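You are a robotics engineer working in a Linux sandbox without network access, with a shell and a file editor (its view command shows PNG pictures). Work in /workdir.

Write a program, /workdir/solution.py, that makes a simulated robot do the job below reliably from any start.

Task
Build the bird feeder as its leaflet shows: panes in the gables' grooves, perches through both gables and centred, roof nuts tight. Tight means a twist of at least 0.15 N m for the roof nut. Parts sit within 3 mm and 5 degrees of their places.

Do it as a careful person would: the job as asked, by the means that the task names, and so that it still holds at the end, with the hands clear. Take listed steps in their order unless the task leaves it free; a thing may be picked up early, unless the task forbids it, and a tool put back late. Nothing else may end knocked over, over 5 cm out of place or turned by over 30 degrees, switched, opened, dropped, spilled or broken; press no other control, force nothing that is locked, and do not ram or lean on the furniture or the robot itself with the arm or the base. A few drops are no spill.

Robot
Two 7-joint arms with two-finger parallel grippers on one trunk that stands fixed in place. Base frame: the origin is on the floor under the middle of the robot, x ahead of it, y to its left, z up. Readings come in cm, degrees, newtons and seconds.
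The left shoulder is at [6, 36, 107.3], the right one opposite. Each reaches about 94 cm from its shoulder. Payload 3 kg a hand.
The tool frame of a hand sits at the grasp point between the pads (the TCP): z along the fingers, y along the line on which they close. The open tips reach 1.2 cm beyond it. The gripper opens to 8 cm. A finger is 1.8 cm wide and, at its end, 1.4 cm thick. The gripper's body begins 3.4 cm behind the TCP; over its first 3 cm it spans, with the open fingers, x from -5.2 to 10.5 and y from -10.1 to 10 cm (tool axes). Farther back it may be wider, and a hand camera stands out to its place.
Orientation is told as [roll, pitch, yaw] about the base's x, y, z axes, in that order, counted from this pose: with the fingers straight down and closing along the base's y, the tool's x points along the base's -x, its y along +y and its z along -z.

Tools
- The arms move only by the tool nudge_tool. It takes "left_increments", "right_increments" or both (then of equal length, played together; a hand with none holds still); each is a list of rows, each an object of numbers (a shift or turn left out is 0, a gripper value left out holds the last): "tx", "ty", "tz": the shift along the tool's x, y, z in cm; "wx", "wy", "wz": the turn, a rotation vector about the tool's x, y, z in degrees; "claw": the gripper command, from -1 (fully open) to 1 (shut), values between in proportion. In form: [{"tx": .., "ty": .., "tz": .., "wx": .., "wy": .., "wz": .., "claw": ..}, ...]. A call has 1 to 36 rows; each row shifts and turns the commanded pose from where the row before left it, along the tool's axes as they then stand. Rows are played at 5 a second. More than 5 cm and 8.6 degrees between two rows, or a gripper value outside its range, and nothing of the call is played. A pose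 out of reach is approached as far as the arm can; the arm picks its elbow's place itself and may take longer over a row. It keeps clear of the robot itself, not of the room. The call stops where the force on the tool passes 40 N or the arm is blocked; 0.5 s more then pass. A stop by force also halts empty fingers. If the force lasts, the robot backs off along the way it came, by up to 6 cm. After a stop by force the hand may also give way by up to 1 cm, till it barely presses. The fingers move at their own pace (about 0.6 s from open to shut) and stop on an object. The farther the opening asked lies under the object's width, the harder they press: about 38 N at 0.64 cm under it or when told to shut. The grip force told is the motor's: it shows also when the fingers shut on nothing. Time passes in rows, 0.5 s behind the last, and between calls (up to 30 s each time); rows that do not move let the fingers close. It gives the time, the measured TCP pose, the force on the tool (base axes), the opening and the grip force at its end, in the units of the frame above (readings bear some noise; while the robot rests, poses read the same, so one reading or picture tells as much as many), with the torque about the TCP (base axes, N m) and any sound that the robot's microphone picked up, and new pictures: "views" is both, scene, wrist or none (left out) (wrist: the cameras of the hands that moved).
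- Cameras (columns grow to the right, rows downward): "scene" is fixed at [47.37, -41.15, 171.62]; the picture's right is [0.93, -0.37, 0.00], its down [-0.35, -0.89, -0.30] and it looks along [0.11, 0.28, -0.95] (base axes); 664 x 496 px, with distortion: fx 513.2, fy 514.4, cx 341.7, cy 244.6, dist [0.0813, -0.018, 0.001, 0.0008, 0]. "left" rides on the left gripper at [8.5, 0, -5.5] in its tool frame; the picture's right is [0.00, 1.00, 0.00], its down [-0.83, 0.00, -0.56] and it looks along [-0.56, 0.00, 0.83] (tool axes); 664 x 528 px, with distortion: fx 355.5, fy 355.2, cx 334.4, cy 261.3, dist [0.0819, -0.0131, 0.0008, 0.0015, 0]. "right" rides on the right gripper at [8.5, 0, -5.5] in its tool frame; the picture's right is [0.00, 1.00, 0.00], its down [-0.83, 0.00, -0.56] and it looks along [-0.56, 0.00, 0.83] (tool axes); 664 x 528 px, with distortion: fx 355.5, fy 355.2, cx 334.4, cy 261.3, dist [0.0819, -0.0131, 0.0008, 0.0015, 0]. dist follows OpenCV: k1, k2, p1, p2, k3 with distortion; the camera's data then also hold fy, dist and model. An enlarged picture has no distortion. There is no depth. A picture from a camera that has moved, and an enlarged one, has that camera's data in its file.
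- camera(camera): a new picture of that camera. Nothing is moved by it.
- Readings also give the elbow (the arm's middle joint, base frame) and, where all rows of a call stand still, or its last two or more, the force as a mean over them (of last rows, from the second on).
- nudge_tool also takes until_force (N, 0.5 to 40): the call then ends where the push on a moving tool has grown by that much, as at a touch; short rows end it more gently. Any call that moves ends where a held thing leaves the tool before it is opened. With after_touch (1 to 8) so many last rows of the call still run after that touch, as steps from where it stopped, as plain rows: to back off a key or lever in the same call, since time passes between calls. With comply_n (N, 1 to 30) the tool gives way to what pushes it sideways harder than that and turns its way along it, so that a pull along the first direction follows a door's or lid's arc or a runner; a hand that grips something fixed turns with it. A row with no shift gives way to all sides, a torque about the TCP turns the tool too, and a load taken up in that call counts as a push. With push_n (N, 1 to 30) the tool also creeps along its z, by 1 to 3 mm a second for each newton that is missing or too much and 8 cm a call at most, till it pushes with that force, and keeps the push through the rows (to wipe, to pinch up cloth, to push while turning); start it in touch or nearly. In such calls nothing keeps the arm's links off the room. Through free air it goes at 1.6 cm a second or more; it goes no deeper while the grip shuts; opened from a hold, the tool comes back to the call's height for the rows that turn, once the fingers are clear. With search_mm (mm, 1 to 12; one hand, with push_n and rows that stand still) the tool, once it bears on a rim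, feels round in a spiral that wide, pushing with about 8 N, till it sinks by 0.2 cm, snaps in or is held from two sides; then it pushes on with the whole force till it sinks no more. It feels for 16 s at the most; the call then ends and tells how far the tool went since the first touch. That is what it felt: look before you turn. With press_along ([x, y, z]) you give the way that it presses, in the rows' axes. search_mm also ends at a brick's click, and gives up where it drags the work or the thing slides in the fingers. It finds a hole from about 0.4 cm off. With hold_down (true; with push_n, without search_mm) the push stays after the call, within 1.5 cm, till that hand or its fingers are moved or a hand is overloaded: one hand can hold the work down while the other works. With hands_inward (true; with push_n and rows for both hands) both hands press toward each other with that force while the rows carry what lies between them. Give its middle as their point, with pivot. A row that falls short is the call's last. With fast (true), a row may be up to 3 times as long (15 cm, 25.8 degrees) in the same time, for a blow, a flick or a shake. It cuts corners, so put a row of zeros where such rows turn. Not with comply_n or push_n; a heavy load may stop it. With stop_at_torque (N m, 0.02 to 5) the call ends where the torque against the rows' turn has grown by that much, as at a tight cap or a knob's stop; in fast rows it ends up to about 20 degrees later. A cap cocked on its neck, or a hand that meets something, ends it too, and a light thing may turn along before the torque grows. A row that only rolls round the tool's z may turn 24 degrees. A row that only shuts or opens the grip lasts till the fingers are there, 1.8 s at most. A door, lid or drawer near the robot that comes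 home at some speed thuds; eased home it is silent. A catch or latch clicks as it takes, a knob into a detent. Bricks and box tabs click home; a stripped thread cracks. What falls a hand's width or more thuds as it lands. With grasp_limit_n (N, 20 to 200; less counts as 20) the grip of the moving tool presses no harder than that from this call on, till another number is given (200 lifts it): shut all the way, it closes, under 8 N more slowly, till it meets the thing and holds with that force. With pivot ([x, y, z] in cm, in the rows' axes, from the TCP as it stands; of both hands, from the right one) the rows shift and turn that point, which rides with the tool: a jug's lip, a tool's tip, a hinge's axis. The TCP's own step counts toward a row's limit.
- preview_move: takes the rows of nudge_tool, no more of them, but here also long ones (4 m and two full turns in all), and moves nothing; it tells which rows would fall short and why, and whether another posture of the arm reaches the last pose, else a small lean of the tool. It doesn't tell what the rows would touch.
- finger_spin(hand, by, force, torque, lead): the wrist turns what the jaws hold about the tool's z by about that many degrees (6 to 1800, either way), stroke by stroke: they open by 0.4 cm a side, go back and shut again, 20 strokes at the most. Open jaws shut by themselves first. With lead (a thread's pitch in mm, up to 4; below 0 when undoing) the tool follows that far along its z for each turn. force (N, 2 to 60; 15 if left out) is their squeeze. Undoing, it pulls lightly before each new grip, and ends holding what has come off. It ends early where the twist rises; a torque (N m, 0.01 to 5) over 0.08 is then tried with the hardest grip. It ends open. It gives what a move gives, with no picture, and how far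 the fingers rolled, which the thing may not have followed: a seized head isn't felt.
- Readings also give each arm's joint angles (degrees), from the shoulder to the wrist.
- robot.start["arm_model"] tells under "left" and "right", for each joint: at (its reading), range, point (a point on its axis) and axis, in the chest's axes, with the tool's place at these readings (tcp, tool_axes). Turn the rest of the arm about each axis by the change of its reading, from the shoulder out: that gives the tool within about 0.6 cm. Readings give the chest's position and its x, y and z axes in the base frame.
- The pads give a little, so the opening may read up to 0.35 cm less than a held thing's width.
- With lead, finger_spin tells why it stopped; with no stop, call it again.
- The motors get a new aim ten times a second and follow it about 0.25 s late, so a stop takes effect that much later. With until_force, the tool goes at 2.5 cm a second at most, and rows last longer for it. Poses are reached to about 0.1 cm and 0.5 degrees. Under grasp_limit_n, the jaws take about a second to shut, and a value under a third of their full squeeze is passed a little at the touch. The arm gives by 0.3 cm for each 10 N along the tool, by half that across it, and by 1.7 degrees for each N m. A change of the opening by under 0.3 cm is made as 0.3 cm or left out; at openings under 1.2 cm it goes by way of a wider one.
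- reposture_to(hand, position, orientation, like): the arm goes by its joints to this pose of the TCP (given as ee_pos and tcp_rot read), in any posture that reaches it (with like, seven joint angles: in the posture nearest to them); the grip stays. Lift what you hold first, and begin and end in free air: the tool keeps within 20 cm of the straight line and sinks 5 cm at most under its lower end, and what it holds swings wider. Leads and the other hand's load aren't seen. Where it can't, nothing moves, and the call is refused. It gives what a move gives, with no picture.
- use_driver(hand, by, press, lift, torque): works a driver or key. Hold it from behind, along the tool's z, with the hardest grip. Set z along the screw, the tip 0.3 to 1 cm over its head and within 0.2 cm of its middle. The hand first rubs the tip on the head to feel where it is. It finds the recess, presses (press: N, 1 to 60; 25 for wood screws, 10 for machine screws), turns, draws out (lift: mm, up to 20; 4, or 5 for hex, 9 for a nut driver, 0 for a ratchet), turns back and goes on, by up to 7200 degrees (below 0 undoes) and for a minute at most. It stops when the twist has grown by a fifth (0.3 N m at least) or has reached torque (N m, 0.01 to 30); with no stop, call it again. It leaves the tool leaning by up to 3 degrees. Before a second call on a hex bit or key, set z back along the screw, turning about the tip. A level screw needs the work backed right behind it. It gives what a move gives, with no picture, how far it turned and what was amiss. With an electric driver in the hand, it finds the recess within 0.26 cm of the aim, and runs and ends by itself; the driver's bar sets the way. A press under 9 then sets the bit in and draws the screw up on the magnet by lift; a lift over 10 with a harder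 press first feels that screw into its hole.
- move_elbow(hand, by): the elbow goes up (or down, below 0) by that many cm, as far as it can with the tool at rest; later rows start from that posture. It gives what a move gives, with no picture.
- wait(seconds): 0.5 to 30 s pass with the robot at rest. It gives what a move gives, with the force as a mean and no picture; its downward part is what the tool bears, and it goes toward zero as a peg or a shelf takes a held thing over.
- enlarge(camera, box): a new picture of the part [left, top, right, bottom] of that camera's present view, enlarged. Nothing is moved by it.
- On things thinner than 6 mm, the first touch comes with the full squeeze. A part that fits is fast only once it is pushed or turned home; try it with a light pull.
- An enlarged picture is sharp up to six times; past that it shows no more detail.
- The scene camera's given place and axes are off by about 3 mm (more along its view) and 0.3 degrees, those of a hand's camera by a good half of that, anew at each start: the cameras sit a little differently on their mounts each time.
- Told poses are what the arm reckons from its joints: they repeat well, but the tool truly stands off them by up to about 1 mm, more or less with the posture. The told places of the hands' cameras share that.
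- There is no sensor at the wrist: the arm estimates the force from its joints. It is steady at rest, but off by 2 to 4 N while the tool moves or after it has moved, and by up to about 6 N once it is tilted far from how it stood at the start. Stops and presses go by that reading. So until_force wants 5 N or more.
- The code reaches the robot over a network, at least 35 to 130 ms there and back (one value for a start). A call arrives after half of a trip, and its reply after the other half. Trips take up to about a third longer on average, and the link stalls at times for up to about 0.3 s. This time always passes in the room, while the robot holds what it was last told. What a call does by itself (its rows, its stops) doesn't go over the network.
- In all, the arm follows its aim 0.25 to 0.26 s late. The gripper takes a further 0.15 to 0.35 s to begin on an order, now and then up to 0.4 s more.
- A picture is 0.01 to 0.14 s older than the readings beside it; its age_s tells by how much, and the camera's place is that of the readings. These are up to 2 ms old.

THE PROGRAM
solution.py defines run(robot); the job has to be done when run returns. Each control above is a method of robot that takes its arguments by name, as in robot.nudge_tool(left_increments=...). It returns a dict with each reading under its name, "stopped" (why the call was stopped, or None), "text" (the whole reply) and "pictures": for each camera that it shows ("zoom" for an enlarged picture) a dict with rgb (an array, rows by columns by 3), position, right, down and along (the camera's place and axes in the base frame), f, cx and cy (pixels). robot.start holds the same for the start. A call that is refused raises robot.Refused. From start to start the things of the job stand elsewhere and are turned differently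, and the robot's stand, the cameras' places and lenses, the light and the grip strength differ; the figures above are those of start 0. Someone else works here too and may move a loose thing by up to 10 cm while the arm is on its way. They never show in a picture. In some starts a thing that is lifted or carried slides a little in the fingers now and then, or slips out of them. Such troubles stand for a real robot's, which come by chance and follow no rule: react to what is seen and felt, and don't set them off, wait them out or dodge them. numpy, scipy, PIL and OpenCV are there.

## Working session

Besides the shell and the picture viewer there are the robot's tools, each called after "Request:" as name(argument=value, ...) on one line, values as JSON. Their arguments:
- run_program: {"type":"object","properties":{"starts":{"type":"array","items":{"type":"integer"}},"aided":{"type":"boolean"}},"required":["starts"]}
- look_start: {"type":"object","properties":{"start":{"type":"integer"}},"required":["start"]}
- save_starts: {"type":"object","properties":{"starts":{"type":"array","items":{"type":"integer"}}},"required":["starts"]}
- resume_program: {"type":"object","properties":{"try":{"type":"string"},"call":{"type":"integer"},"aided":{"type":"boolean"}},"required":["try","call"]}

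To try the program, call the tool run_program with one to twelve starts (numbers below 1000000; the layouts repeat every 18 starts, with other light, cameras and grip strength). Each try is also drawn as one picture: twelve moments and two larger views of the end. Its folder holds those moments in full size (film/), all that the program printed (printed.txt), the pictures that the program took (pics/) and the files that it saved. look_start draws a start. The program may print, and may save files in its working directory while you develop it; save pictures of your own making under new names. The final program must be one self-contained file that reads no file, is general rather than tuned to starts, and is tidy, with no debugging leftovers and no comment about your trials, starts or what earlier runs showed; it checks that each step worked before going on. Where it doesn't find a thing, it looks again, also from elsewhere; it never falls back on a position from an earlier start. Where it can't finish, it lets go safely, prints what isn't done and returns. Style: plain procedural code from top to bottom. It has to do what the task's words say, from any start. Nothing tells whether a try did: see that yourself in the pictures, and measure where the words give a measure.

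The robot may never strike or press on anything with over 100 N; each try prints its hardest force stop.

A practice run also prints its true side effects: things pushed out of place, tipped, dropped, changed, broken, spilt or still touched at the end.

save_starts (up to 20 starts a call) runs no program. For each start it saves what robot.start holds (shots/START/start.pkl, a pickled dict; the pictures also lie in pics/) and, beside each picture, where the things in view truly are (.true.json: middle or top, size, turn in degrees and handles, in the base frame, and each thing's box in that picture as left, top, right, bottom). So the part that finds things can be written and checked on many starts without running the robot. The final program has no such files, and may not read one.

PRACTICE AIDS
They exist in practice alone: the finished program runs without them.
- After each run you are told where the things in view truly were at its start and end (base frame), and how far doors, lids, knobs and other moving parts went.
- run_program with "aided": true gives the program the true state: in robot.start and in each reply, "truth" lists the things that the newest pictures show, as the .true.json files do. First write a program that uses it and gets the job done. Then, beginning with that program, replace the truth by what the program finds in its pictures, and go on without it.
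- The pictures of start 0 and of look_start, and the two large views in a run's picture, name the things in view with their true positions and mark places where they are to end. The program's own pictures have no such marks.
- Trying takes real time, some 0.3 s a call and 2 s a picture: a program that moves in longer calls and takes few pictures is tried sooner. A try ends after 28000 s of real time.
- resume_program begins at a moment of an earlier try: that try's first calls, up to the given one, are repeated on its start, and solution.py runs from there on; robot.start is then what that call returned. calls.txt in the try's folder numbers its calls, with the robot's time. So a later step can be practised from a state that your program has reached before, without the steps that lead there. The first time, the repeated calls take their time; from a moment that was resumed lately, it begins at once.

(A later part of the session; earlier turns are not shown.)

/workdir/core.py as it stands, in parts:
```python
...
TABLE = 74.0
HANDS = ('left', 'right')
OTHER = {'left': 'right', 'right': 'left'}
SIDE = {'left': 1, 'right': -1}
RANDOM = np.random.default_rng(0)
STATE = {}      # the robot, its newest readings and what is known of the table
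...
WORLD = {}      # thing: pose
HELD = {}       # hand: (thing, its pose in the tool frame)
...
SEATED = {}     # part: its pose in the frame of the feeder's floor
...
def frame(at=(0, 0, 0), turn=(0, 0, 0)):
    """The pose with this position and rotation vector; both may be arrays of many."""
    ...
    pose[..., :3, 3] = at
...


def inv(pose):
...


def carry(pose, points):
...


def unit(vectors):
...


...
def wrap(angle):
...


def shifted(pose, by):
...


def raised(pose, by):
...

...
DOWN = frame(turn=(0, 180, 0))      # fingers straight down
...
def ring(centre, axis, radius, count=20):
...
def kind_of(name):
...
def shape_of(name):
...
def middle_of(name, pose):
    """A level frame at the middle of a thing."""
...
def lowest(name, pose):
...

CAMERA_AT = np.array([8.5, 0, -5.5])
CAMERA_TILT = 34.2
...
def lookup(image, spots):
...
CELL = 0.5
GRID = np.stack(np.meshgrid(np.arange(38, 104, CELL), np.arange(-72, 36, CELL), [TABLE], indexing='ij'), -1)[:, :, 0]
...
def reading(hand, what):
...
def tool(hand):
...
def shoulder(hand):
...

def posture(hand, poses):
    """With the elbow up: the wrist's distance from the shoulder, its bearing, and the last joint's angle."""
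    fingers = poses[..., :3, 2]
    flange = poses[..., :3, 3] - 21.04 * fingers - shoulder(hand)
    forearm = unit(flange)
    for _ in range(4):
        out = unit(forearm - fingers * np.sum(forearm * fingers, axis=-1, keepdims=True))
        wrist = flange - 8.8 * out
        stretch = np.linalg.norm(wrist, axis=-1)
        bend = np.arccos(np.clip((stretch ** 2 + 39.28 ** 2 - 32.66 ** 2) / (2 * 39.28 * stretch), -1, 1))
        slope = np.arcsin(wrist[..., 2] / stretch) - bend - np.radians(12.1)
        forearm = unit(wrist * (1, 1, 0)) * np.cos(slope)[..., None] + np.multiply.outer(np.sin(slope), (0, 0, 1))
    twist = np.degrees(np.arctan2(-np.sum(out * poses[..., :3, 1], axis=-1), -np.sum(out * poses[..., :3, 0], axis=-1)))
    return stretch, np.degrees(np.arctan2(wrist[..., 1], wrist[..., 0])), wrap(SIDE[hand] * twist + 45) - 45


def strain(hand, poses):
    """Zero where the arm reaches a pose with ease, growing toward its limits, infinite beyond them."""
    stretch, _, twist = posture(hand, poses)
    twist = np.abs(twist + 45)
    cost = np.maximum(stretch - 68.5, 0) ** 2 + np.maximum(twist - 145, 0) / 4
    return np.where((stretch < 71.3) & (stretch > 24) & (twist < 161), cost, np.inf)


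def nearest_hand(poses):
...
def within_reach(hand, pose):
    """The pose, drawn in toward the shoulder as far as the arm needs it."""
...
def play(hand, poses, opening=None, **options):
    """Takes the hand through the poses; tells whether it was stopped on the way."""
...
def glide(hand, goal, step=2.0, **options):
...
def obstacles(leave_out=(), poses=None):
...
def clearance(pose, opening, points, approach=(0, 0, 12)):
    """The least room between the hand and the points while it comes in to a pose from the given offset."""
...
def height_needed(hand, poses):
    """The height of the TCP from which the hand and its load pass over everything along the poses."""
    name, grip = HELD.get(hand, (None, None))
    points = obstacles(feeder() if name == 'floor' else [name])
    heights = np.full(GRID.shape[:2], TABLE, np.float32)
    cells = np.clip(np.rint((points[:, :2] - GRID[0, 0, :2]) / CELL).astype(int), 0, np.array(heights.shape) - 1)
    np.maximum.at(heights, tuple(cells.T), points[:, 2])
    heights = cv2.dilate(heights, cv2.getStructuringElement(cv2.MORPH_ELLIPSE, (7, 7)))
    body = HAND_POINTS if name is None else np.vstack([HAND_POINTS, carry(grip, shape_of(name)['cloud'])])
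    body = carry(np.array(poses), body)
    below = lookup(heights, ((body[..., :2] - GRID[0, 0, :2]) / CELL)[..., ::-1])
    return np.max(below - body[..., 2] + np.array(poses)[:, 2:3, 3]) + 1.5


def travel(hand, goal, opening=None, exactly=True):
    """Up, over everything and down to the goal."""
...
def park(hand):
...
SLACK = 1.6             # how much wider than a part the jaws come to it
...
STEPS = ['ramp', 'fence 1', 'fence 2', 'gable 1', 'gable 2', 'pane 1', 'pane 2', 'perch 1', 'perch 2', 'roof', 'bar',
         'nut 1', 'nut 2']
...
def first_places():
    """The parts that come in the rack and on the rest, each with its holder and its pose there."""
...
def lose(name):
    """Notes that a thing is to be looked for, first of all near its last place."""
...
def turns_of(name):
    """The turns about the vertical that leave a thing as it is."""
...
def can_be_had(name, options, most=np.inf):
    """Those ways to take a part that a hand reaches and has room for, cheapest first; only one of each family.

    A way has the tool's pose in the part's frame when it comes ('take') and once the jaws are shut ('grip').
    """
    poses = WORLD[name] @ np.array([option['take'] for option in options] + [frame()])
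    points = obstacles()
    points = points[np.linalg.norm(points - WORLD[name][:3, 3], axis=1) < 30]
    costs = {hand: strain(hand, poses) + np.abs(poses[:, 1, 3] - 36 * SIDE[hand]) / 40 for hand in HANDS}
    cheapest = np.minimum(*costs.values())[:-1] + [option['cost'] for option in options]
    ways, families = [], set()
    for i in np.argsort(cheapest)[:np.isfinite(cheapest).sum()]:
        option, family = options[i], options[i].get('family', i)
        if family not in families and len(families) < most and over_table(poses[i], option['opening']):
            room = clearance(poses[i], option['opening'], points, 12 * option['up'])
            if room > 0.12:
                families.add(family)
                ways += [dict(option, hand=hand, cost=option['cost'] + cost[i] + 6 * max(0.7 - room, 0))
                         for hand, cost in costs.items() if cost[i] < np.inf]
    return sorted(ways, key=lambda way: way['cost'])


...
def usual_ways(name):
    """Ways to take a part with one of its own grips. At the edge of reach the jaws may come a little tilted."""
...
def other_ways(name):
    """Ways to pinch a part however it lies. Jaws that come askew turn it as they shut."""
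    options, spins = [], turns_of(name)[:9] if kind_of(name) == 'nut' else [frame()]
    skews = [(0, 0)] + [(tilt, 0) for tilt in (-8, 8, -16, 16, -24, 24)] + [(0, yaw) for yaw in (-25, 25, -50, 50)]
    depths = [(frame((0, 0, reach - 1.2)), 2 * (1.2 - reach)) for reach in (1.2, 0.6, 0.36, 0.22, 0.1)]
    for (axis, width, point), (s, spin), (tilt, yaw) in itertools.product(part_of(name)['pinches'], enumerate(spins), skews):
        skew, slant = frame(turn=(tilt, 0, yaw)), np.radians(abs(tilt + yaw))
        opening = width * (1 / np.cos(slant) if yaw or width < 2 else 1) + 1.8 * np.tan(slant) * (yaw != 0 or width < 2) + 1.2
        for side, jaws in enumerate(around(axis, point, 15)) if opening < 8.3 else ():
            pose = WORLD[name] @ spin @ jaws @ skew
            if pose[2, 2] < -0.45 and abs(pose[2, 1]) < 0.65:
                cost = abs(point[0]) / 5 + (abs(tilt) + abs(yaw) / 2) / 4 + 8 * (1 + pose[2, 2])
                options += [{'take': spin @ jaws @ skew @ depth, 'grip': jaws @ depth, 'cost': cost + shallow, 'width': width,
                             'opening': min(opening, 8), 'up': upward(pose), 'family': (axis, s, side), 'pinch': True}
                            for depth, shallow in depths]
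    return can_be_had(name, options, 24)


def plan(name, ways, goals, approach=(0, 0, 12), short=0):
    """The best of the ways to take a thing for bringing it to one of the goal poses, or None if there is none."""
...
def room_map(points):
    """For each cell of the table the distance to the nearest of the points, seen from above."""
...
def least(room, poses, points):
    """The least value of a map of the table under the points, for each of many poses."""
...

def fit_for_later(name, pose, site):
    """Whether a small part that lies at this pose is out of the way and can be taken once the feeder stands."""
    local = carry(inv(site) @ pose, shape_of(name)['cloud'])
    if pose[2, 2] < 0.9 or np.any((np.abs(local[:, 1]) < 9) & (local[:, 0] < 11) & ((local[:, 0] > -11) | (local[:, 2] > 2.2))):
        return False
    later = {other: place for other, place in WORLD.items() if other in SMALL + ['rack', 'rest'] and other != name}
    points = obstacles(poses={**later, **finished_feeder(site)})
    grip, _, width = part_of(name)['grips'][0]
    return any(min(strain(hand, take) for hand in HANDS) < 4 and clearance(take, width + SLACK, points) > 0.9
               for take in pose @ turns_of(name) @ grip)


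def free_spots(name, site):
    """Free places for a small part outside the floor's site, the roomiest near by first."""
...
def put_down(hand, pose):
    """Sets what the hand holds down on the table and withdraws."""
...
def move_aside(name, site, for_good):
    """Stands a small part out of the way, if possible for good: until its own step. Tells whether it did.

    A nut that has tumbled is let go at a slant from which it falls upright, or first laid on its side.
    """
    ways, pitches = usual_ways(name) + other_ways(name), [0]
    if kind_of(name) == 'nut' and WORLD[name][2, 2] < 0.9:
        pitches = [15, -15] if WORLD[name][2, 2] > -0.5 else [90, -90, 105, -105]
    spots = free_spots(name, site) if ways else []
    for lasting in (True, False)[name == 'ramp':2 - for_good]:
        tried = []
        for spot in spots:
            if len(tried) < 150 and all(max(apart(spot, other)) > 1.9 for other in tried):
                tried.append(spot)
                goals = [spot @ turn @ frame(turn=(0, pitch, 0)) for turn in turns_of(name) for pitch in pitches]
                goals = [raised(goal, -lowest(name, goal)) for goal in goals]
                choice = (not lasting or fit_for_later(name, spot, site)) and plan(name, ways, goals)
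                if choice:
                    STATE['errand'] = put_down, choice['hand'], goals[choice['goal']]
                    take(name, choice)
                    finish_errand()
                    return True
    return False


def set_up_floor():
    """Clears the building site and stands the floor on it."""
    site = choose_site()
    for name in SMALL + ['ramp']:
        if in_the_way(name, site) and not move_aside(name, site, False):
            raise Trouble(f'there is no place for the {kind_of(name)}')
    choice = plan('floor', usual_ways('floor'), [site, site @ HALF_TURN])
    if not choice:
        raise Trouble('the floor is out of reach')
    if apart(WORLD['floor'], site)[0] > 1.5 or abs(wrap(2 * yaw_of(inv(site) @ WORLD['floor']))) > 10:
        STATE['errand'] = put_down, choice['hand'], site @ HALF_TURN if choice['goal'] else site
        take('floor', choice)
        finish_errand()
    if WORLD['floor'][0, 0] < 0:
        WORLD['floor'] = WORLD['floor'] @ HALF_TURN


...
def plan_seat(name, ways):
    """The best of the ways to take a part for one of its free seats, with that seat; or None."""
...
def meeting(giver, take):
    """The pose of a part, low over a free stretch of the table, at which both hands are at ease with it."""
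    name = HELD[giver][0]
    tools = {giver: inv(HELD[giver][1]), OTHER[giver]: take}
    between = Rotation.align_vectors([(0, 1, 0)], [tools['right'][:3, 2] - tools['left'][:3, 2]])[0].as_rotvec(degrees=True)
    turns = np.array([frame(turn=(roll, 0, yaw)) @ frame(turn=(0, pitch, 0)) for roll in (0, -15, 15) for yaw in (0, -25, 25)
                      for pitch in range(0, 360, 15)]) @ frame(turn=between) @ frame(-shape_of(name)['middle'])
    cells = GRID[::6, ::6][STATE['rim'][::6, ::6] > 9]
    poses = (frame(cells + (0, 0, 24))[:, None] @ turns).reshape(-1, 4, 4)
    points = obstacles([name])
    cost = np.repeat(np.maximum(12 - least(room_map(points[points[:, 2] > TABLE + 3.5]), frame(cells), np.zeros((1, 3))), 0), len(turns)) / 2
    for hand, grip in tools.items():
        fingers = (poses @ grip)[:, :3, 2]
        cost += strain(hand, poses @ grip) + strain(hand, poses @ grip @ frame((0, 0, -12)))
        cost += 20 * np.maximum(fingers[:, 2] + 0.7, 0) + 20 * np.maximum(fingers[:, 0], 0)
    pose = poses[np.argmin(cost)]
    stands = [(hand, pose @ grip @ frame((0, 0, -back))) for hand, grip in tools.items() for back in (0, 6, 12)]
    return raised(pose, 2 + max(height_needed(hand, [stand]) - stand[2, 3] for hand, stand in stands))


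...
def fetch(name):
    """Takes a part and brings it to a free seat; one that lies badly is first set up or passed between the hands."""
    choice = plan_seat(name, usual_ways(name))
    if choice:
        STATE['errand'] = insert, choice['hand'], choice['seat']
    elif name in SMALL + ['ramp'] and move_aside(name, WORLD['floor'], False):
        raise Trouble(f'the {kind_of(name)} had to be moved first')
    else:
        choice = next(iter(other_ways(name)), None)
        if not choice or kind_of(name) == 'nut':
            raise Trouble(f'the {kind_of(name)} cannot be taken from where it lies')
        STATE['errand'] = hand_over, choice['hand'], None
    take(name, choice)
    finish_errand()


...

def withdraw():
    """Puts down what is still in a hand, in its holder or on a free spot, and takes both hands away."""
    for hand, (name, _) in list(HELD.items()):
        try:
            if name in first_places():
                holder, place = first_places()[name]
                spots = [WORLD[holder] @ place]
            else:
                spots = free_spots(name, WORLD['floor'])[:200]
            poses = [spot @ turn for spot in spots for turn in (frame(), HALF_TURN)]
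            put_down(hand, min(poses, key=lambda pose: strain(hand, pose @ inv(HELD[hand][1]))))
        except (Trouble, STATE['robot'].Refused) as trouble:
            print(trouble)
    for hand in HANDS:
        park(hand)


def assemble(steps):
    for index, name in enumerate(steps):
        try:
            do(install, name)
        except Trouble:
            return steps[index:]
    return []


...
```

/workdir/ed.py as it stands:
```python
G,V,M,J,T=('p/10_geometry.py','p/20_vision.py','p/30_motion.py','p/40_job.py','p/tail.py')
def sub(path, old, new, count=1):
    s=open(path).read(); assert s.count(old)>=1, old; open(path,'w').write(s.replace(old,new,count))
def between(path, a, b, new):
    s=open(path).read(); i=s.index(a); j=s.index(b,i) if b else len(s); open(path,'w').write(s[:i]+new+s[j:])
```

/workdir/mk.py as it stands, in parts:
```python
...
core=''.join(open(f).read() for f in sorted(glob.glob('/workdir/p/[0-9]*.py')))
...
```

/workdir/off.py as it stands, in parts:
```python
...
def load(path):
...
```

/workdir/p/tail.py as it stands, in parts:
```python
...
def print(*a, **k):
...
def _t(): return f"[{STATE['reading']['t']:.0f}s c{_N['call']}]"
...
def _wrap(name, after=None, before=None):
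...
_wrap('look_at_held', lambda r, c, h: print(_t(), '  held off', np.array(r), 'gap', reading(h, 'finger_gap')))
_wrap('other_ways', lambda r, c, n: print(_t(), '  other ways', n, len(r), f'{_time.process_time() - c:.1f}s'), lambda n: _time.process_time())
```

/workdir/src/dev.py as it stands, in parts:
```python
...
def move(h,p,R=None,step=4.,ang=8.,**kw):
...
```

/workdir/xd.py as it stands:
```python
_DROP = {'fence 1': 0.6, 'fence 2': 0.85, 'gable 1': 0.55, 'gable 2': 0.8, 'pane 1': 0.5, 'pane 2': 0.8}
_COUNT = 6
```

```bash
cd /workdir && cut -c1-330 runs/032_start72/log.txt | grep -v "^t:\|^Stopped\|^stopped" | head -50; grep -m3 "blocked" runs/032_start72/log.txt | cut -c1-500;  grep -A1 -m1 "off goal left . 59" runs/032_start72/log.txt | cut -c1-600
```

```text
[255s c86] == fence 1
[264s c90]   other ways nut 2 42 0.7s
[264s c90] take nut 2 right cost 0.4 grip [0.  0.  1.9] lean/yaw [-0. -0. -0.] -70.0 stretch/q7 [40.1 87.9]
[277s c93]   fit1 nut 2 q0.92 d[-0.01 -0.03  0.02] [-0.    0.    0.04] sway 0.01/0.00
[290s c100]   took nut 2 gap 2.1 30.0
[302s c105]   fit2 nut 2 q0.93 d[ 0.07 -0.01  0.03] [ 0.   -0.01  0.01] sway 0.01/0.00
[302s c105]   put [ 63. -26.  74.] [0. 0. 0.]
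[302s c105] take fence 1 left cost 4.9 grip [0.  0.  3.8] lean/yaw [0. 0. 0.] -100.0 stretch/q7 [ 45.4 -70. ]
[310s c108]   fit3 fence 1 q1.00 d[-0.06  0.06 -0.01] [-0.    0.    0.06] sway 0.00/0.00
[319s c113]   took fence 1 gap 0.52 29.6
[324s c114]   ! None ['heard: thud, thud'] ([56.17, -7.17, 95.7], 1.72, 'fence 1')
[325s c115] ! DROP fence 1 row 16 of 36 at [56.16, -7.19, 95.69]
[326s c116]   ! off goal left [ 58.13 -16.54  81.  ] [-0. -0. -0.] 0.0 by [17.53 35.39] joints [ 66.  29. -29.  99.  16.  56.  -4.] pred [ 65. -45.  45.]
the left hand was stopped on its way; trying again
[332s c119]   elbow left [ 58.  20. -39.  85.  16.  91.  18.] [24. 16.  2. 85.  5. 90. 25.]
[337s c122]   elbow right [-40.   6.  42. 101.  -3.  87.   3.] [ -4.   4.   4. 101.  -0.  86.   1.]
[337s c123]   cand fence 1 [(0.94, array([55. ,  0.5])), (0.93, array([56.5,  3. ])), (0.8, array([53.5,  1. ])), (0.92, array([56.5,  0. ]))]
[337s c123]   best004 fence 1 share 0.92 [55.89  1.63 74.85] z [0.38 0.91 0.14] y [-0.02 -0.15  0.99] low 0.14 others [0.94 0.92 0.73 0.7  0.   0.   0.62 0.54 0.43]
[368s c131]   best005 fence 1 share 0.83 [55.9   1.69 74.78] z [0.38 0.91 0.15] y [-0.02 -0.16  0.99] low 0.04 others [0.64 0.64 0.65]
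[368s c131]   best006 fence 1 share 0.82 [55.91  1.7  74.76] z [-0.38 -0.91 -0.16] y [-0.03 -0.16  0.99] low 0.02 others [0.81 0.82 0.82]
[368s c131] FIND fence 1 [52.54  9.69] -> (array([56.53,  3.19]), -22)
[368s c131]   other ways nut 2 24 0.7s
[368s c131] take nut 2 right cost 0.3 grip [0.  0.  1.9] lean/yaw [-0. -0. -0.] -0.0 stretch/q7 [50.2  9.9]
[385s c133]   fit7 nut 2 q0.89 d[-0.    0.01  0.02] [ 0.   -0.01 -0.02] sway 0.01/0.00
[393s c137]   took nut 2 gap 2.1 30.2
[401s c142]   fit8 nut 2 q0.91 d[0.01 0.05 0.03] [ 0.   -0.01 -0.02] sway 0.01/0.00
[401s c142]   put [ 63. -26.  74.] [0. 0. 0.]
[401s c142]   other ways fence 1 8 11.2s
[401s c142] take fence 1 left cost 10.7 grip [-4.6   0.98  1.64] lean/yaw [ 9. -1.  0.] 27.0 stretch/q7 [50.1 78.1]
[420s c145]   fit9 fence 1 q0.89 d[-0.   -0.02 -0.04] [-0.02 -0.01  0.08] sway 0.01/0.00
[431s c151]   ! stopped in row 1 (left hand): the force on the tool passed its  ([51.51, 3.16, 75.69], 0.0, '-')
the fence is not in the hand; trying again
[439s c156]   cand fence 1 [(0.59, array([57.5, 11.5])), (0.87, array([58.5,  4. ])), (0.89, array([57.5,  1. ])), (0.85, array([55.5,  2. ]))]
[439s c156]   best010 fence 1 share 0.93 [58.03  2.46 74.84] z [0.49 0.86 0.14] y [-0.03 -0.15  0.99] low 0.04 others [0.93 0.9  1.   0.41 0.36 0.33 0.29 0.2  0.2  0.27]
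[472s c164]   best011 fence 1 share 0.84 [58.04  2.51 74.86] z [0.49 0.86 0.16] y [-0.03 -0.17  0.99] low 0.02 others [0.78 0.77 0.78]
[472s c164]   best012 fence 1 share 0.84 [58.04  2.52 74.86] z [0.49 0.86 0.16] y [-0.03 -0.17  0.99] low 0.02 others [0.84 0.84 0.84]
[472s c164] FIND fence 1 [56.53  3.17] -> (array([57.25,  1.11]), 151)
[472s c164]   other ways nut 2 24 0.7s
[472s c164] take nut 2 right cost 0.3 grip [0.  0.  1.9] lean/yaw [-0. -0. -0.] -0.0 stretch/q7 [50.2 10.1]
[488s c166]   fit13 nut 2 q0.88 d[ 0.04 -0.01  0.03] [ 0.   -0.01  0.  ] sway 0.01/0.00
[496s c170]   took nut 2 gap 2.1 29.6
[504s c175]   fit14 nut 2 q0.92 d[-0.01  0.01  0.03] [ 0.   -0.01  0.  ] sway 0.01/0.00
[504s c175]   put [ 63. -26.  74.] [0. 0. 0.]
[504s c175]   other ways fence 1 4 10.4s
[504s c175] take fence 1 left cost 10.0 grip [4.6  0.84 1.64] lean/yaw [10. -2.  0.] -4.0 stretch/q7 [51.2 45.1]
[523s c178]   fit15 fence 1 q0.83 d[ 0.01 -0.03 -0.03] [-0.    0.01  0.02] sway 0.01/0.00
[536s c185]   took fence 1 gap 3.12 28.7
[536s c185]   next grip right False [-4.6   0.    1.64] [1. 0. 0.] cost 0.4
[536s c185]   meeting [ 57.36 -36.    84.19] [(array([-45.,  -0.,  -0.]), -90, array([ 70., -50., -87.])), (array([45., -0.,  0.]), 0, array([ 49., -16., -50.]))]
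[544s c186]   ! stopped in row 33 (left hand): the arm was blocked; the comman  ([58.96, -32.27, 84.71], 3.12, 'fence 1')
[544s c186]   ! stopped in row 33 (left hand): the arm was blocked; the comman  ([58.96, -32.27, 84.71], 3.12, 'fence 1')
[563s c192]   ! stopped in row 28 (left hand): the arm was blocked (hand on so  ([59.06, -32.16, 84.63], 3.11, 'fence 1')
[583s c198]   ! stopped in row 28 (left hand): the arm was blocked (hand on so  ([59.02, -32.21, 84.58], 3.11, 'fence 1')
[544s c186]   ! off goal left [ 59.   -32.15  81.53] [-45.  -0.  -0.] -90.0 by [3.18 0.18] joints [ 25.  75.  43.  61.  -8.  23. -55.] pred [ 70. -50. -87.]
t: 543.7 left_ee_pos: [58.96, -32.27, 84.71] left_tcp_rot: [0.1, -45.0, -89.9] left_force: [0.9, 0.3, -2.1] left_wrist_torque: [-0.34, -0.06, 0.0] left_finger_gap: 3.12 left_grasp_force: 28.9 left_joint angles: [25.3, 74.7, 42.9, 60.9, -7.5, 23.1, -54.6] left_elbow: [32.61, 17.19, 109.81] right_ee_pos: [44.06, -56.07, 105.96] right_tcp_rot: [-0.1, -0.1, 30.1] right_force: [-0.5, 1.7, 0.4] right_wrist_torque: [-0.31, -0.11, -0.06] right_finger_gap: 8.0 right_grasp_force: 0.1 right_joint angles: [                                                                                                    
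```

View /workdir/runs/032_start72/film.png

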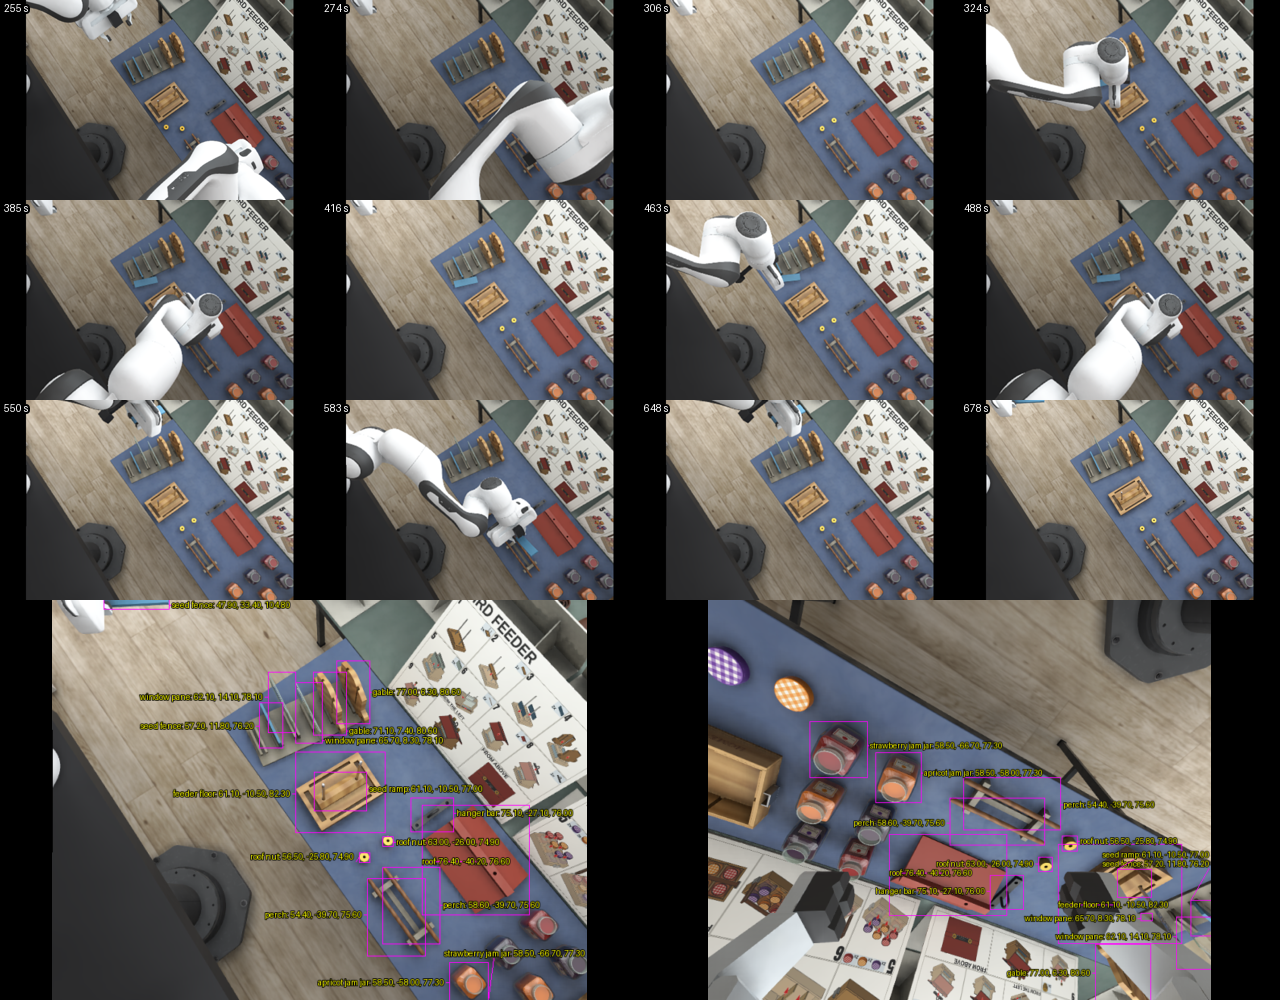

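```bash
cd /workdir && python - <<'E'
from ed import *
between(M,"def posture","def strain",'''def arm(hand, poses):
    """With the elbow up: the places of flange and wrist, the way from wrist to flange, and the forearm's way."""
    fingers = poses[..., :3, 2]
    flange = poses[..., :3, 3] - 21.04 * fingers - shoulder(hand)
    forearm = unit(flange)
    for _ in range(4):
        out = unit(forearm - fingers * np.sum(forearm * fingers, axis=-1, keepdims=True))
        wrist = flange - 8.8 * out
        stretch = np.linalg.norm(wrist, axis=-1)
        bend = np.arccos(np.clip((stretch ** 2 + 39.28 ** 2 - 32.66 ** 2) / (2 * 39.28 * stretch), -1, 1))
        slope = np.arcsin(wrist[..., 2] / stretch) - bend - np.radians(12.1)
        forearm = unit(wrist * (1, 1, 0)) * np.cos(slope)[..., None] + np.multiply.outer(np.sin(slope), (0, 0, 1))
    return flange, wrist, out, forearm


def posture(hand, poses):
    """The wrist's distance from the shoulder, its bearing, and the last joint's angle."""
    _, wrist, out, _ = arm(hand, poses)
    twist = np.degrees(np.arctan2(-np.sum(out * poses[..., :3, 1], axis=-1), -np.sum(out * poses[..., :3, 0], axis=-1)))
    return np.linalg.norm(wrist, axis=-1), np.degrees(np.arctan2(wrist[..., 1], wrist[..., 0])), wrap(SIDE[hand] * twist + 45) - 45


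def arm_balls(hand, poses):
    """The middles of balls of ARM_RADIUS that hold the wrist and the forearm."""
    flange, wrist, out, forearm = arm(hand, poses)
    across = np.cross(out, poses[..., :3, 2])
    return shoulder(hand) + np.stack([flange, wrist + 7 * across, wrist - 7 * across] + [wrist - d * forearm for d in (0, 10, 20)], -2)


def arm_is_free(hand, pose, points):
    return np.linalg.norm(points[points[:, 2] > TABLE + 1, None] - arm_balls(hand, pose), axis=2).min(initial=99) > ARM_RADIUS


''')
sub(G,"CAMERA_AT = ","ARM_RADIUS = 7.5\nCAMERA_AT = ")
sub(M,'''    body = carry(np.array(poses), body)
''','''    underside = ARM_RADIUS * unit(np.vstack([ring((0, 0, -1), 2, 1.2, 8)[:, :3], (0, 0, -1)]))
    limbs = (arm_balls(hand, np.array(poses))[:, :, None] + underside).reshape(len(poses), -1, 3)
    body = np.concatenate([carry(np.array(poses), body), limbs], axis=1)
''')
sub(J,'''                families.add(family)
                ways += [dict(option, hand=hand, cost=option['cost'] + cost[i] + 6 * max(0.7 - room, 0))
                         for hand, cost in costs.items() if cost[i] < np.inf]''','''                families.add(family)
                ways += [dict(option, hand=hand, cost=option['cost'] + cost[i] + 6 * max(0.7 - room, 0))
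                         for hand, cost in costs.items() if cost[i] < np.inf and arm_is_free(hand, poses[i], everything)]''')
sub(J,'''    points = obstacles()
    points = points[np.linalg.norm(points - WORLD[name][:3, 3], axis=1) < 30]
''','''    everything = obstacles()
    points = everything[np.linalg.norm(everything - WORLD[name][:3, 3], axis=1) < 30]
''')
sub(J,"[(0, yaw) for yaw in (-25, 25, -50, 50)]","[(0, yaw) for yaw in (-12, 12, -25, 25)]")
sub(J,"def fit_for_later(name, pose, site):","def fit_for_later(name, pose, site, margin=0.0):")
sub(J,"np.any((np.abs(local[:, 1]) < 9) & (local[:, 0] < 11) & ((local[:, 0] > -11) | (local[:, 2] > 2.2))):",
      "np.any((np.abs(local[:, 1]) < 8.6 + margin) & (local[:, 0] < 10.6 + margin)\n                                  & ((local[:, 0] > -10.6 - margin) | (local[:, 2] > 2.2))):")
sub(J,"for hand in HANDS) < 4 and clearance(take, width + SLACK, points) > 0.9","for hand in HANDS) < 6 - 5 * margin and clearance(take, width + SLACK, points) > 0.6 + margin")
sub(J,"fit_for_later(name, spot, site))","fit_for_later(name, spot, site, 0.4))")
sub(J,'''def set_up_floor():''','''def drag(name):
    """Draws a part that lies flat and hemmed in toward more room, with the fingertips pressed on its middle."""
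    pose, shape, points = WORLD[name], shape_of(name), obstacles([name])
    middle, cloud = middle_of(name, pose)[:3, 3], carry(pose, shape['cloud'])
    room, near = np.minimum(room_map(points), STATE['rim'] + 1), points[np.linalg.norm(points - middle, axis=1) < 26]
    top = middle + (0, 0, shape['corners'][:, 1].max() / max(abs(pose[2, 1]), 0.5) + 1.2)

    def roominess(shift):
        return np.minimum(lookup(room, ((cloud[:, :2] + shift[:2] - GRID[0, 0, :2]) / CELL)[:, ::-1]), 4).mean()

    def sunk(shift):
        local = carry(inv(shifted(pose, shift)), near)
        return np.sum((local @ shape['hull'][:, :3].T + shape['hull'][:, 3]).max(axis=1) < -0.05)

    moves = []
    for direction in frame(turn=np.outer(range(0, 360, 10), (0, 0, 1)))[:, :3, 0]:
        for shift in np.outer(np.arange(0.5, 14, 0.5), direction):
            if sunk(shift) > sunk(0 * shift) + 3 or least(STATE['rim'], frame(middle + shift), np.zeros((1, 3))) < 3.5:
                break
            moves.append((roominess(shift) - np.linalg.norm(shift) / 50, shift))
    for _, shift in sorted(moves, key=lambda move: -move[0])[:60] if abs(pose[2, 1]) > 0.7 else ():
        for start in frame(top, np.outer(range(0, 360, 30), (0, 0, 1))) @ DOWN:
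            ends = np.array([start, shifted(start, shift)])
            hand = nearest_hand(ends)
            if strain(hand, ends).max() < 4 and min(clearance(start, 0, near), clearance(ends[1], 0, near, -shift)) > 0.3:
                park(OTHER[hand])
                travel(hand, raised(start, 3), opening=0)
                play(hand, [raised(start, height) for height in np.arange(2.8, -1, -0.2)], until_force=6)
                glide(hand, shifted(tool(hand), shift), 0.5, push_n=7)
                glide(hand, within_reach(hand, raised(tool(hand), 6)))
                WORLD[name] = shifted(pose, shift)
                return lose(name)


def set_up_floor():''')
sub(J,'''        choice = next(iter(other_ways(name)), None)
        if not choice or kind_of(name) == 'nut':
            raise''','''        choice = min(other_ways(name), key=lambda way: way['cost'] + RANDOM.uniform(0, 1), default=None)
        if not choice or kind_of(name) == 'nut':
            drag(name)
            raise''')
sub(J,"+ 20 * np.maximum(fingers[:, 0], 0)","+ 20 * np.maximum(fingers[:, 0], 0) + np.abs(poses[:, 1, 3]) / 15")
between(J,"def withdraw","def assemble",'''def withdraw():
    """Puts down what is still in a hand, in its holder or on a free spot, and takes both hands away."""
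    for hand, (name, grip) in list(HELD.items()):
        holder, place = first_places().get(name, ('floor', None))
        slots = [] if place is None else list(WORLD[holder] @ place @ turns_of(name))
        spots = [frame(spot[:3, 3], (0, 0, yaw)) @ DOWN @ grip for spot in free_spots(name, WORLD['floor'])[:40] for yaw in (0, 90, 180, 270)]
        way = {'hand': hand, 'grip': inv(grip), 'width': reading(hand, 'finger_gap'), 'cost': 0}
        for goals in filter(None, (slots, [raised(spot, 0.3 - lowest(name, spot)) for spot in spots])):
            choice = hand in HELD and plan(name, [way], goals)
            with contextlib.suppress(Trouble, STATE['robot'].Refused):
                if choice:
                    put_down(hand, goals[choice['goal']])
    for hand in HANDS:
        with contextlib.suppress(Trouble, STATE['robot'].Refused):
            park(hand)


''')
sub(T,"_wrap('other_ways'","_wrap('drag', lambda r, c, n: print(_t(), '! dragged', n, WORLD[n][:3, 3] - c[:3, 3]), lambda n: WORLD[n])\n_wrap('other_ways'")
E
python mk.py runs/030_start72/state_fence1.pkl xd.py; cat > t16.py <<'E'
# do the arm balls forbid any usual grip that was used before?
from off import *
import core,glob
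for f in sorted(glob.glob('runs/030_*/state_*.pkl')):
    d=load(f);n=d['step']
    if n in STEPS and n not in SEATED:
        a=plan_seat(n,usual_ways(n));keep=core.arm_is_free;core.arm_is_free=lambda *a:True
        b=plan_seat(n,usual_ways(n));core.arm_is_free=keep
        if not a or a['cost']!=b['cost']: print(f,a and a['cost'],b and b['cost'])
print('ok')
E
python t16.py
```

```text
resume at call 86 fence 1
1826 lines
runs/030_start72/state_nut1.pkl None 0.63753591757159
ok
```

Request:
resume_program(try="030_start72", call=86)

```text
start 72: the program ran to its end; ended at 1417 s after 385 calls; force stops 0; side effects: none; picture: runs/033_start72/film.png
truly, at the start (base frame, cm): feeder floor middle [70.9, -15.2, 82.3], turned -81.0 degrees; gable middle [71.0, 6.6, 80.6], turned -10.0 degrees; seed fence middle [52.5, 9.7, 76.2], turned -100.0 degrees; window pane middle [61.1, 8.2, 78.1], turned -100.0 degrees; perch middle [54.4, -39.7, 75.6], turned -90.0 degrees; gable middle [76.9, 5.6, 80.6], turned -10.0 degrees; seed fence middle [56.7, 9.0, 76.2], turned -100.0 degrees; window pane middle [65.6, 7.5, 78.1], turned -100.0 degrees; perch middle [58.6, -39.7, 75.6], turned -90.0 degrees; seed ramp middle [64.4, -38.2, 75.0], turned -80.0 degrees; roof middle [76.4, -40.2, 76.6], turned -91.0 degrees; hanger bar middle [60.9, -18.6, 76.0], turned -85.0 degrees; roof nut middle [51.1, -21.2, 74.9], turned 27.0 degrees; roof nut middle [56.5, -25.8, 74.9], turned 74.0 degrees; dowel rest middle [56.5, -39.7, 74.8], turned -90.0 degrees; board rack middle [64.7, 7.6, 75.5], turned -100.0 degrees
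truly, at the end (base frame, cm): feeder floor middle [58.2, -12.1, 82.3], turned -1.0 degrees; gable middle [65.0, -12.2, 80.8], turned -1.0 degrees; seed fence middle [58.2, -16.7, 76.4], turned -1.0 degrees; window pane middle [60.6, 0.6, 75.8], turned -51.0 degrees; perch middle [54.4, -39.7, 75.6], turned -90.0 degrees; gable middle [51.4, -12.0, 80.8], turned 180.0 degrees; seed fence middle [58.2, -7.4, 76.4], turned -1.0 degrees; window pane middle [66.6, 8.1, 78.1], turned -101.0 degrees; perch middle [58.6, -39.7, 75.6], turned -90.0 degrees; seed ramp middle [58.2, -12.0, 77.0], turned 180.0 degrees; roof middle [76.4, -40.2, 76.6], turned -91.0 degrees; hanger bar middle [75.1, -27.1, 76.0], turned -180.0 degrees; roof nut middle [64.9, -26.0, 74.9], turned 97.0 degrees; roof nut middle [56.5, -25.8, 74.9], turned 74.0 degrees; apricot jam jar middle [58.5, -58.0, 77.3], turned -86.0 degrees; strawberry jam jar middle [58.5, -66.7, 77.3], turned -96.0 degrees
   ! off goal left [ 58.14 -16.53  81.  ] [-0. -0. -0.] 0.0 by [17.41 35.29] joints [ 66.  30. -29.  98.  16.  56.  -4.] pred [ 65. -45.  45.]
the left hand was stopped on its way; trying again
[362s c127] FIND fence 1 [52.55  9.67] -> (array([54.03, -0.06]), 142)
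[525s c182]   ! None ['heard: thud'] ([58.09, -7.33, 90.31], 1.72, 'fence 2')
[526s c183] ! DROP fence 2 row 22 of 32 at [58.09, -7.32, 90.3]
[527s c184]   ! off goal left [58.08 -7.36 81.  ] [-0. -0. -0.] 0.0 by [9.3  0.26] joints [32. 34.  9. 96. -7. 51. 44.] pred [ 59. -40.  40.]
the left hand was stopped on its way; trying again
[565s c197] FIND fence 2 [56.69  8.96] -> (array([58.53, -3.93]), -175)
the fence hangs askew in the fingers; trying again
[776s c273]   ! None ['heard: thud'] ([66.51, -3.52, 101.04], 2.38, 'gable 1')
[777s c274] ! DROP gable 1 row 12 of 28 at [66.49, -3.54, 101.08]
[779s c275]   ! off goal left [64.9  -8.07 86.4 ] [-0. -0. -0.] -90.0 by [15.44  2.57] joints [ 23.  35.  14.  77.  -9.  68. -55.] pred [ 65. -37. -53.]
the left hand was stopped on its way; trying again
[820s c288] FIND gable 1 [71.02  6.59] -> (array([68.27, -1.48]), 86)
[910s c322]   ! None ['heard: thud'] ([62.77, -4.97, 101.15], 2.38, 'gable 2')
[911s c323] ! DROP gable 2 row 21 of 47 at [62.77, -4.95, 101.13]
[912s c324]   ! off goal left [ 51.34 -15.91  86.4 ] [-0. -0. -0.] -90.0 by [21.63 74.03] joints [38. 30. -2. 85.  2. 65. 19.] pred [ 60. -49. -41.]
the left hand was stopped on its way; trying again
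[950s c337] FIND gable 2 [76.95  5.66] -> (array([60.05, -3.2 ]), -6)
[1044s c370]   ! None ['heard: thud'] ([59.81, 0.67, 94.76], 1.46, 'pane 1')
[1045s c371] ! DROP pane 1 row 11 of 28 at [59.85, 0.71, 94.74]
[1046s c372]   ! off goal left [58.1  -9.39 93.58] [ 0. -0.  0.] 0.0 by [10.32 57.28] joints [ 45.  24. -13. 104.   7.  52. -28.] pred [ 61. -41.  41.]
the left hand was stopped on its way; trying again
[1088s c385] FIND pane 1 [61.14  8.28] -> (array([62.17,  1.27]), -57)
the pane is not in the hand; trying again
[1173s c404] FIND pane 1 [62.16  1.24] -> (array([63.1 ,  2.82]), -51)
the hand met something on its way to the pane; trying again
the hand met something on its way to the pane; trying again
the hand met something on its way to the pane; trying again
the hand met something on its way to the pane; trying again
the hand met something on its way to the pane; trying again
the hand met something on its way to the pane; trying again
Not done ['pane 1', 'pane 2']
cpu 326 end [1417s c471]
```

```bash
cd /workdir && grep -v "^t:\|elbow\|  cand" runs/033_start72/log.txt | cut -c1-230 | sed -n '12,200p' | grep -v " fit[0-9]* floor" | awk 'NR<48 || /c(3[7-9]|40|41)[0-9]\]/' 
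```

```text
[318s c111] ! DROP fence 1 row 16 of 36 at [56.19, -7.27, 95.61]
[319s c112]   ! off goal left [ 58.14 -16.53  81.  ] [-0. -0. -0.] 0.0 by [17.41 35.29] joints [ 66.  30. -29.  98.  16.  56.  -4.] pred [ 65. -45.  45.]
the left hand was stopped on its way; trying again
[330s c119]   best004 fence 1 share 0.90 [55.06  1.19 74.69] z [-0.61 -0.78 -0.11] y [ 0.04  0.11 -0.99] low 0.03 others [0.91 0.84 0.   0.65 0.62 0.65 0.65 0.59 0.43]
[362s c127]   best005 fence 1 share 0.77 [55.04  1.21 74.74] z [-0.62 -0.77 -0.16] y [-0.06 -0.16  0.99] low -0.09 others [0.73 0.73 0.67]
[362s c127]   best006 fence 1 share 0.77 [55.04  1.21 74.72] z [0.62 0.77 0.15] y [-0.06 -0.15  0.99] low -0.10 others [0.77 0.78 0.76]
[362s c127] FIND fence 1 [52.55  9.67] -> (array([54.03, -0.06]), 142)
[362s c127]   other ways fence 1 8 8.3s
[362s c127] take fence 1 left cost 6.4 grip [3.85 0.95 1.64] lean/yaw [ -1. -15.  -0.] -40.0 stretch/q7 [48.3 51.3]
[388s c130]   fit7 fence 1 q0.88 d[-0.06 -0.04  0.09] [0.01 0.   0.07] sway 0.03/0.01
[402s c137]   took fence 1 gap 3.11 30.0
[402s c137]   next grip right False [-4.6   0.    1.64] [1. 0. 0.] cost 0.0
[402s c137]   meeting [ 75.36 -12.    96.47] [(array([-52.,  -0.,  -0.]), -90, array([  69.,  -25., -100.])), (array([52., -0.,  0.]), 0, array([ 64.,   5., -23.]))]
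[412s c141]   best008 fence 1 share 0.96 [ 76.9  -11.82  96.4 ] z [ 1.   -0.01 -0.01] y [0.01 0.61 0.8 ] low 18.82 others [0.97 0.97 0.9 ]
[412s c141]   held off [0.11 1.4 ] gap 3.11
[431s c147]   next grip left True [0.  0.  2.8] [-0.  0. -1.] cost 3.9
[431s c147]   meeting [ 74.   -13.16 100.82] [(array([45., -0.,  0.]), 90, array([  62.,    7., -105.])), (array([-45.,   0.,   0.]), -90, array([ 68., -28., -86.]))]
[440s c151]   best009 fence 1 share 0.97 [ 74.04 -12.18 102.07] z [0.02 0.71 0.7 ] y [-1.    0.01  0.01] low 23.05 others [0.96 0.99 0.87]
[440s c151]   held off [0.1 0.8] gap 0.56
[468s c161]   fit10 fence 1 q0.97 d[ 0.02 -0.01 -0.06] [-0.1  -0.07  0.11] | floor q0.99 d[ 0.05 -0.06  0.01] [-0.03  0.01  0.07] sway 0.01/0.02 0.08/0.09
[475s c163]   slid: left 0.04 F [1.6, 2.0, 3.5] off [ 0.03 -0.04  0.04] q [42. 57.  4. 74. -4. 48. 48.] pred 45
[485s c168]   fit12 fence 1 q0.99 d[ 0.03 -0.01 -0.01] [-0.4  0.  -0.1] | floor q0.95 d[-0.01  0.04 -0.  ] [-0.   -0.   -0.01] sway 0.10/0.10 0.06/0.05
[485s c168]   seat fence 1 [ 0.03 -0.05 -0.01] [-0.4   0.01 -0.08]
[485s c168] == fence 2
[496s c172] take fence 2 left cost 5.5 grip [0.  0.  3.8] lean/yaw [ 0. -0.  0.] -100.0 stretch/q7 [ 49.3 -71.4]
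[508s c175]   fit13 fence 2 q1.00 d[-0.02  0.05 -0.01] [-0.   -0.    0.01] sway 0.00/0.00
[519s c181]   took fence 2 gap 0.52 30.3
[525s c182]   ! None ['heard: thud'] ([58.09, -7.33, 90.31], 1.72, 'fence 2')
[526s c183] ! DROP fence 2 row 22 of 32 at [58.09, -7.32, 90.3]
[527s c184]   ! off goal left [58.08 -7.36 81.  ] [-0. -0. -0.] 0.0 by [9.3  0.26] joints [32. 34.  9. 96. -7. 51. 44.] pred [ 59. -40.  40.]
the left hand was stopped on its way; trying again
[534s c189]   best014 fence 2 share 0.98 [58.42 -2.35 74.36] z [ 0.08 -1.    0.01] y [-0.    0.01  1.  ] low 0.04 others [0.98 0.98 0.71 0.66 0.69 0.64 0.63 0.61 0.36]
[565s c197]   best015 fence 2 share 0.81 [58.4  -2.3  74.38] z [ 0.08 -1.   -0.  ] y [-0. -0.  1.] low 0.07 others [0.8  0.8  0.76]
[565s c197]   best016 fence 2 share 0.80 [58.4 -2.3 74.4] z [-0.08  1.    0.  ] y [-0. -0.  1.] low 0.08 others [0.8  0.81 0.8 ]
[565s c197] FIND fence 2 [56.69  8.96] -> (array([58.53, -3.93]), -175)
[565s c197]   other ways fence 2 2 7.6s
[565s c197] take fence 2 left cost 6.3 grip [1.2  0.98 1.64] lean/yaw [ 0. -0.  0.] 5.0 stretch/q7 [56.3 41.4]
[592s c200]   fit17 fence 2 q0.96 d[ 0.02 -0.06  0.04] [ 0.    0.03 -0.03] sway 0.01/0.00
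[605s c207]   took fence 2 gap 3.1 29.2
[605s c207]   next grip right False [-4.6   0.    1.64] [1. 0. 0.] cost 4.9
[605s c207]   meeting [ 72.36 -12.    92.31] [(array([-45.,  -0.,  -0.]), -90, array([ 67., -29., -96.])), (array([45., -0.,  0.]), 0, array([ 61.,   8., -23.]))]
[615s c211]   best018 fence 2 share 0.99 [ 74.   -11.9   92.49] z [1.   0.01 0.01] y [-0.01  0.71  0.71] low 14.37 others [0.99 0.99 0.99]
[615s c211]   held off [0.08 0.71] gap 3.1
[634s c217]   next grip left True [0.  0.  3.8] [-0.  0. -1.] cost 4.6
[634s c217]   meeting [ 74.   -13.16  95.78] [(array([45., -0.,  0.]), 90, array([  61.,    8., -109.])), (array([-45.,   0.,   0.]), -90, array([ 67., -28., -91.]))]
[644s c221]   best019 fence 2 share 0.96 [ 74.05 -12.64  96.99] z [0.02 0.69 0.72] y [-1.    0.01  0.02] low 18.05 others [0.98 0.98 0.85]
[644s c221]   held off [0.71 1.43] gap 0.56
[1044s c370]   ! None ['heard: thud'] ([59.81, 0.67, 94.76], 1.46, 'pane 1')
[1045s c371] ! DROP pane 1 row 11 of 28 at [59.85, 0.71, 94.74]
[1046s c372]   ! off goal left [58.1  -9.39 93.58] [ 0. -0.  0.] 0.0 by [10.32 57.28] joints [ 45.  24. -13. 104.   7.  52. -28.] pred [ 61. -41.  41.]
[1054s c377]   best045 pane 1 share 0.65 [59.67 -0.36 76.71] z [-0.7  -0.45  0.55] y [0.47 0.3  0.83] low 0.63 others [0.63 0.66 0.   0.   0.3  0.39 0.3  0.26 0.23]
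[1088s c385]   best046 pane 1 share 0.67 [59.65 -0.36 76.64] z [-0.7  -0.46  0.55] y [0.46 0.29 0.84] low 0.54 others [0.66 0.64 0.65]
[1088s c385]   best047 pane 1 share 0.65 [59.69 -0.36 76.66] z [-0.71 -0.46  0.53] y [0.45 0.28 0.85] low 0.62 others [0.65 0.5  0.51]
[1088s c385] FIND pane 1 [61.14  8.28] -> (array([62.17,  1.27]), -57)
[1088s c385]   other ways pane 1 21 10.4s
[1088s c385] take pane 1 right cost 7.9 grip [4.5  0.84 3.5 ] lean/yaw [-13.  20.   0.] 123.0 stretch/q7 [ 65.8 -92.8]
[1113s c387]   fit48 pane 1 q0.83 d[-0.01 -0.02 -0.03] [ 0.01  0.05 -0.06] sway 0.01/0.01
[1137s c396]   best049 pane 1 share 0.77 [60.66  0.58 76.03] z [-0.72 -0.62  0.3 ] y [-0.28 -0.13 -0.95] low 0.30 others [0.77 0.75 0.35 0.32 0.32 0.34 0.31 0.3  0.31]
[1173s c404]   best050 pane 1 share 0.78 [60.62  0.63 75.96] z [-0.71 -0.62  0.32] y [-0.31 -0.13 -0.94] low 0.04 others [0.78 0.76 0.78]
[1173s c404]   best051 pane 1 share 0.78 [60.61  0.63 75.95] z [-0.71 -0.62  0.32] y [0.31 0.13 0.94] low 0.03 others [0.77 0.57 0.58]
[1173s c404] FIND pane 1 [62.16  1.24] -> (array([63.1 ,  2.82]), -51)
[1173s c404]   other ways pane 1 13 6.0s
[1173s c404] take pane 1 left cost 9.4 grip [-5.92  0.73  3.5 ] lean/yaw [-24.  -8.  -0.] 137.0 stretch/q7 [51.8 87. ]
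[1199s c407]   fit52 pane 1 q0.76 d[-0.    0.14  0.01] [-0.01 -0.01  0.14] sway 0.00/0.00
[1214s c414]   other ways pane 1 13 8.3s
[1214s c414] take pane 1 left cost 9.5 grip [-5.92  0.73  3.5 ] lean/yaw [-24.  -8.  -0.] 137.0 stretch/q7 [51.7 87.2]
[1236s c417]   fit53 pane 1 q0.75 d[-0.01  0.09  0.  ] [-0.01 -0.01  0.18] sway 0.00/0.00
```

```bash
cd /workdir && python - <<'E'
import cv2,numpy as np
r='runs/033_start72/'
a=cv2.imread(r+'best047.jpg');b=cv2.imread(r+'best051.jpg');c=np.hstack([cv2.imread(r+'fit048.jpg'),cv2.imread(r+'fit052.jpg'),cv2.imread(r+'fit053.jpg')])
cv2.imwrite('pics/v.jpg',cv2.resize(np.vstack([a,b,c]),None,fx=.85,fy=.85,interpolation=cv2.INTER_AREA))
E
sed -n '385,396p;407,412p' runs/033_start72/calls.txt | cut -c1-250
```

```text
385 1088.1 s enlarge
386 1112.8 s nudge_tool
387 1112.9 s enlarge
388 1114.8 s nudge_tool
389 1117.4 s nudge_tool
390 1123.0 s nudge_tool
391 1124.8 s nudge_tool
392 1130.7 s nudge_tool
393 1133.9 s nudge_tool
394 1134.0 s enlarge
395 1136.9 s nudge_tool
396 1137.0 s enlarge
407 1199.2 s enlarge
408 1201.2 s nudge_tool
409 1202.9 s nudge_tool
410 1204.7 s nudge_tool
411 1211.0 s nudge_tool
412 1211.1 s enlarge
```

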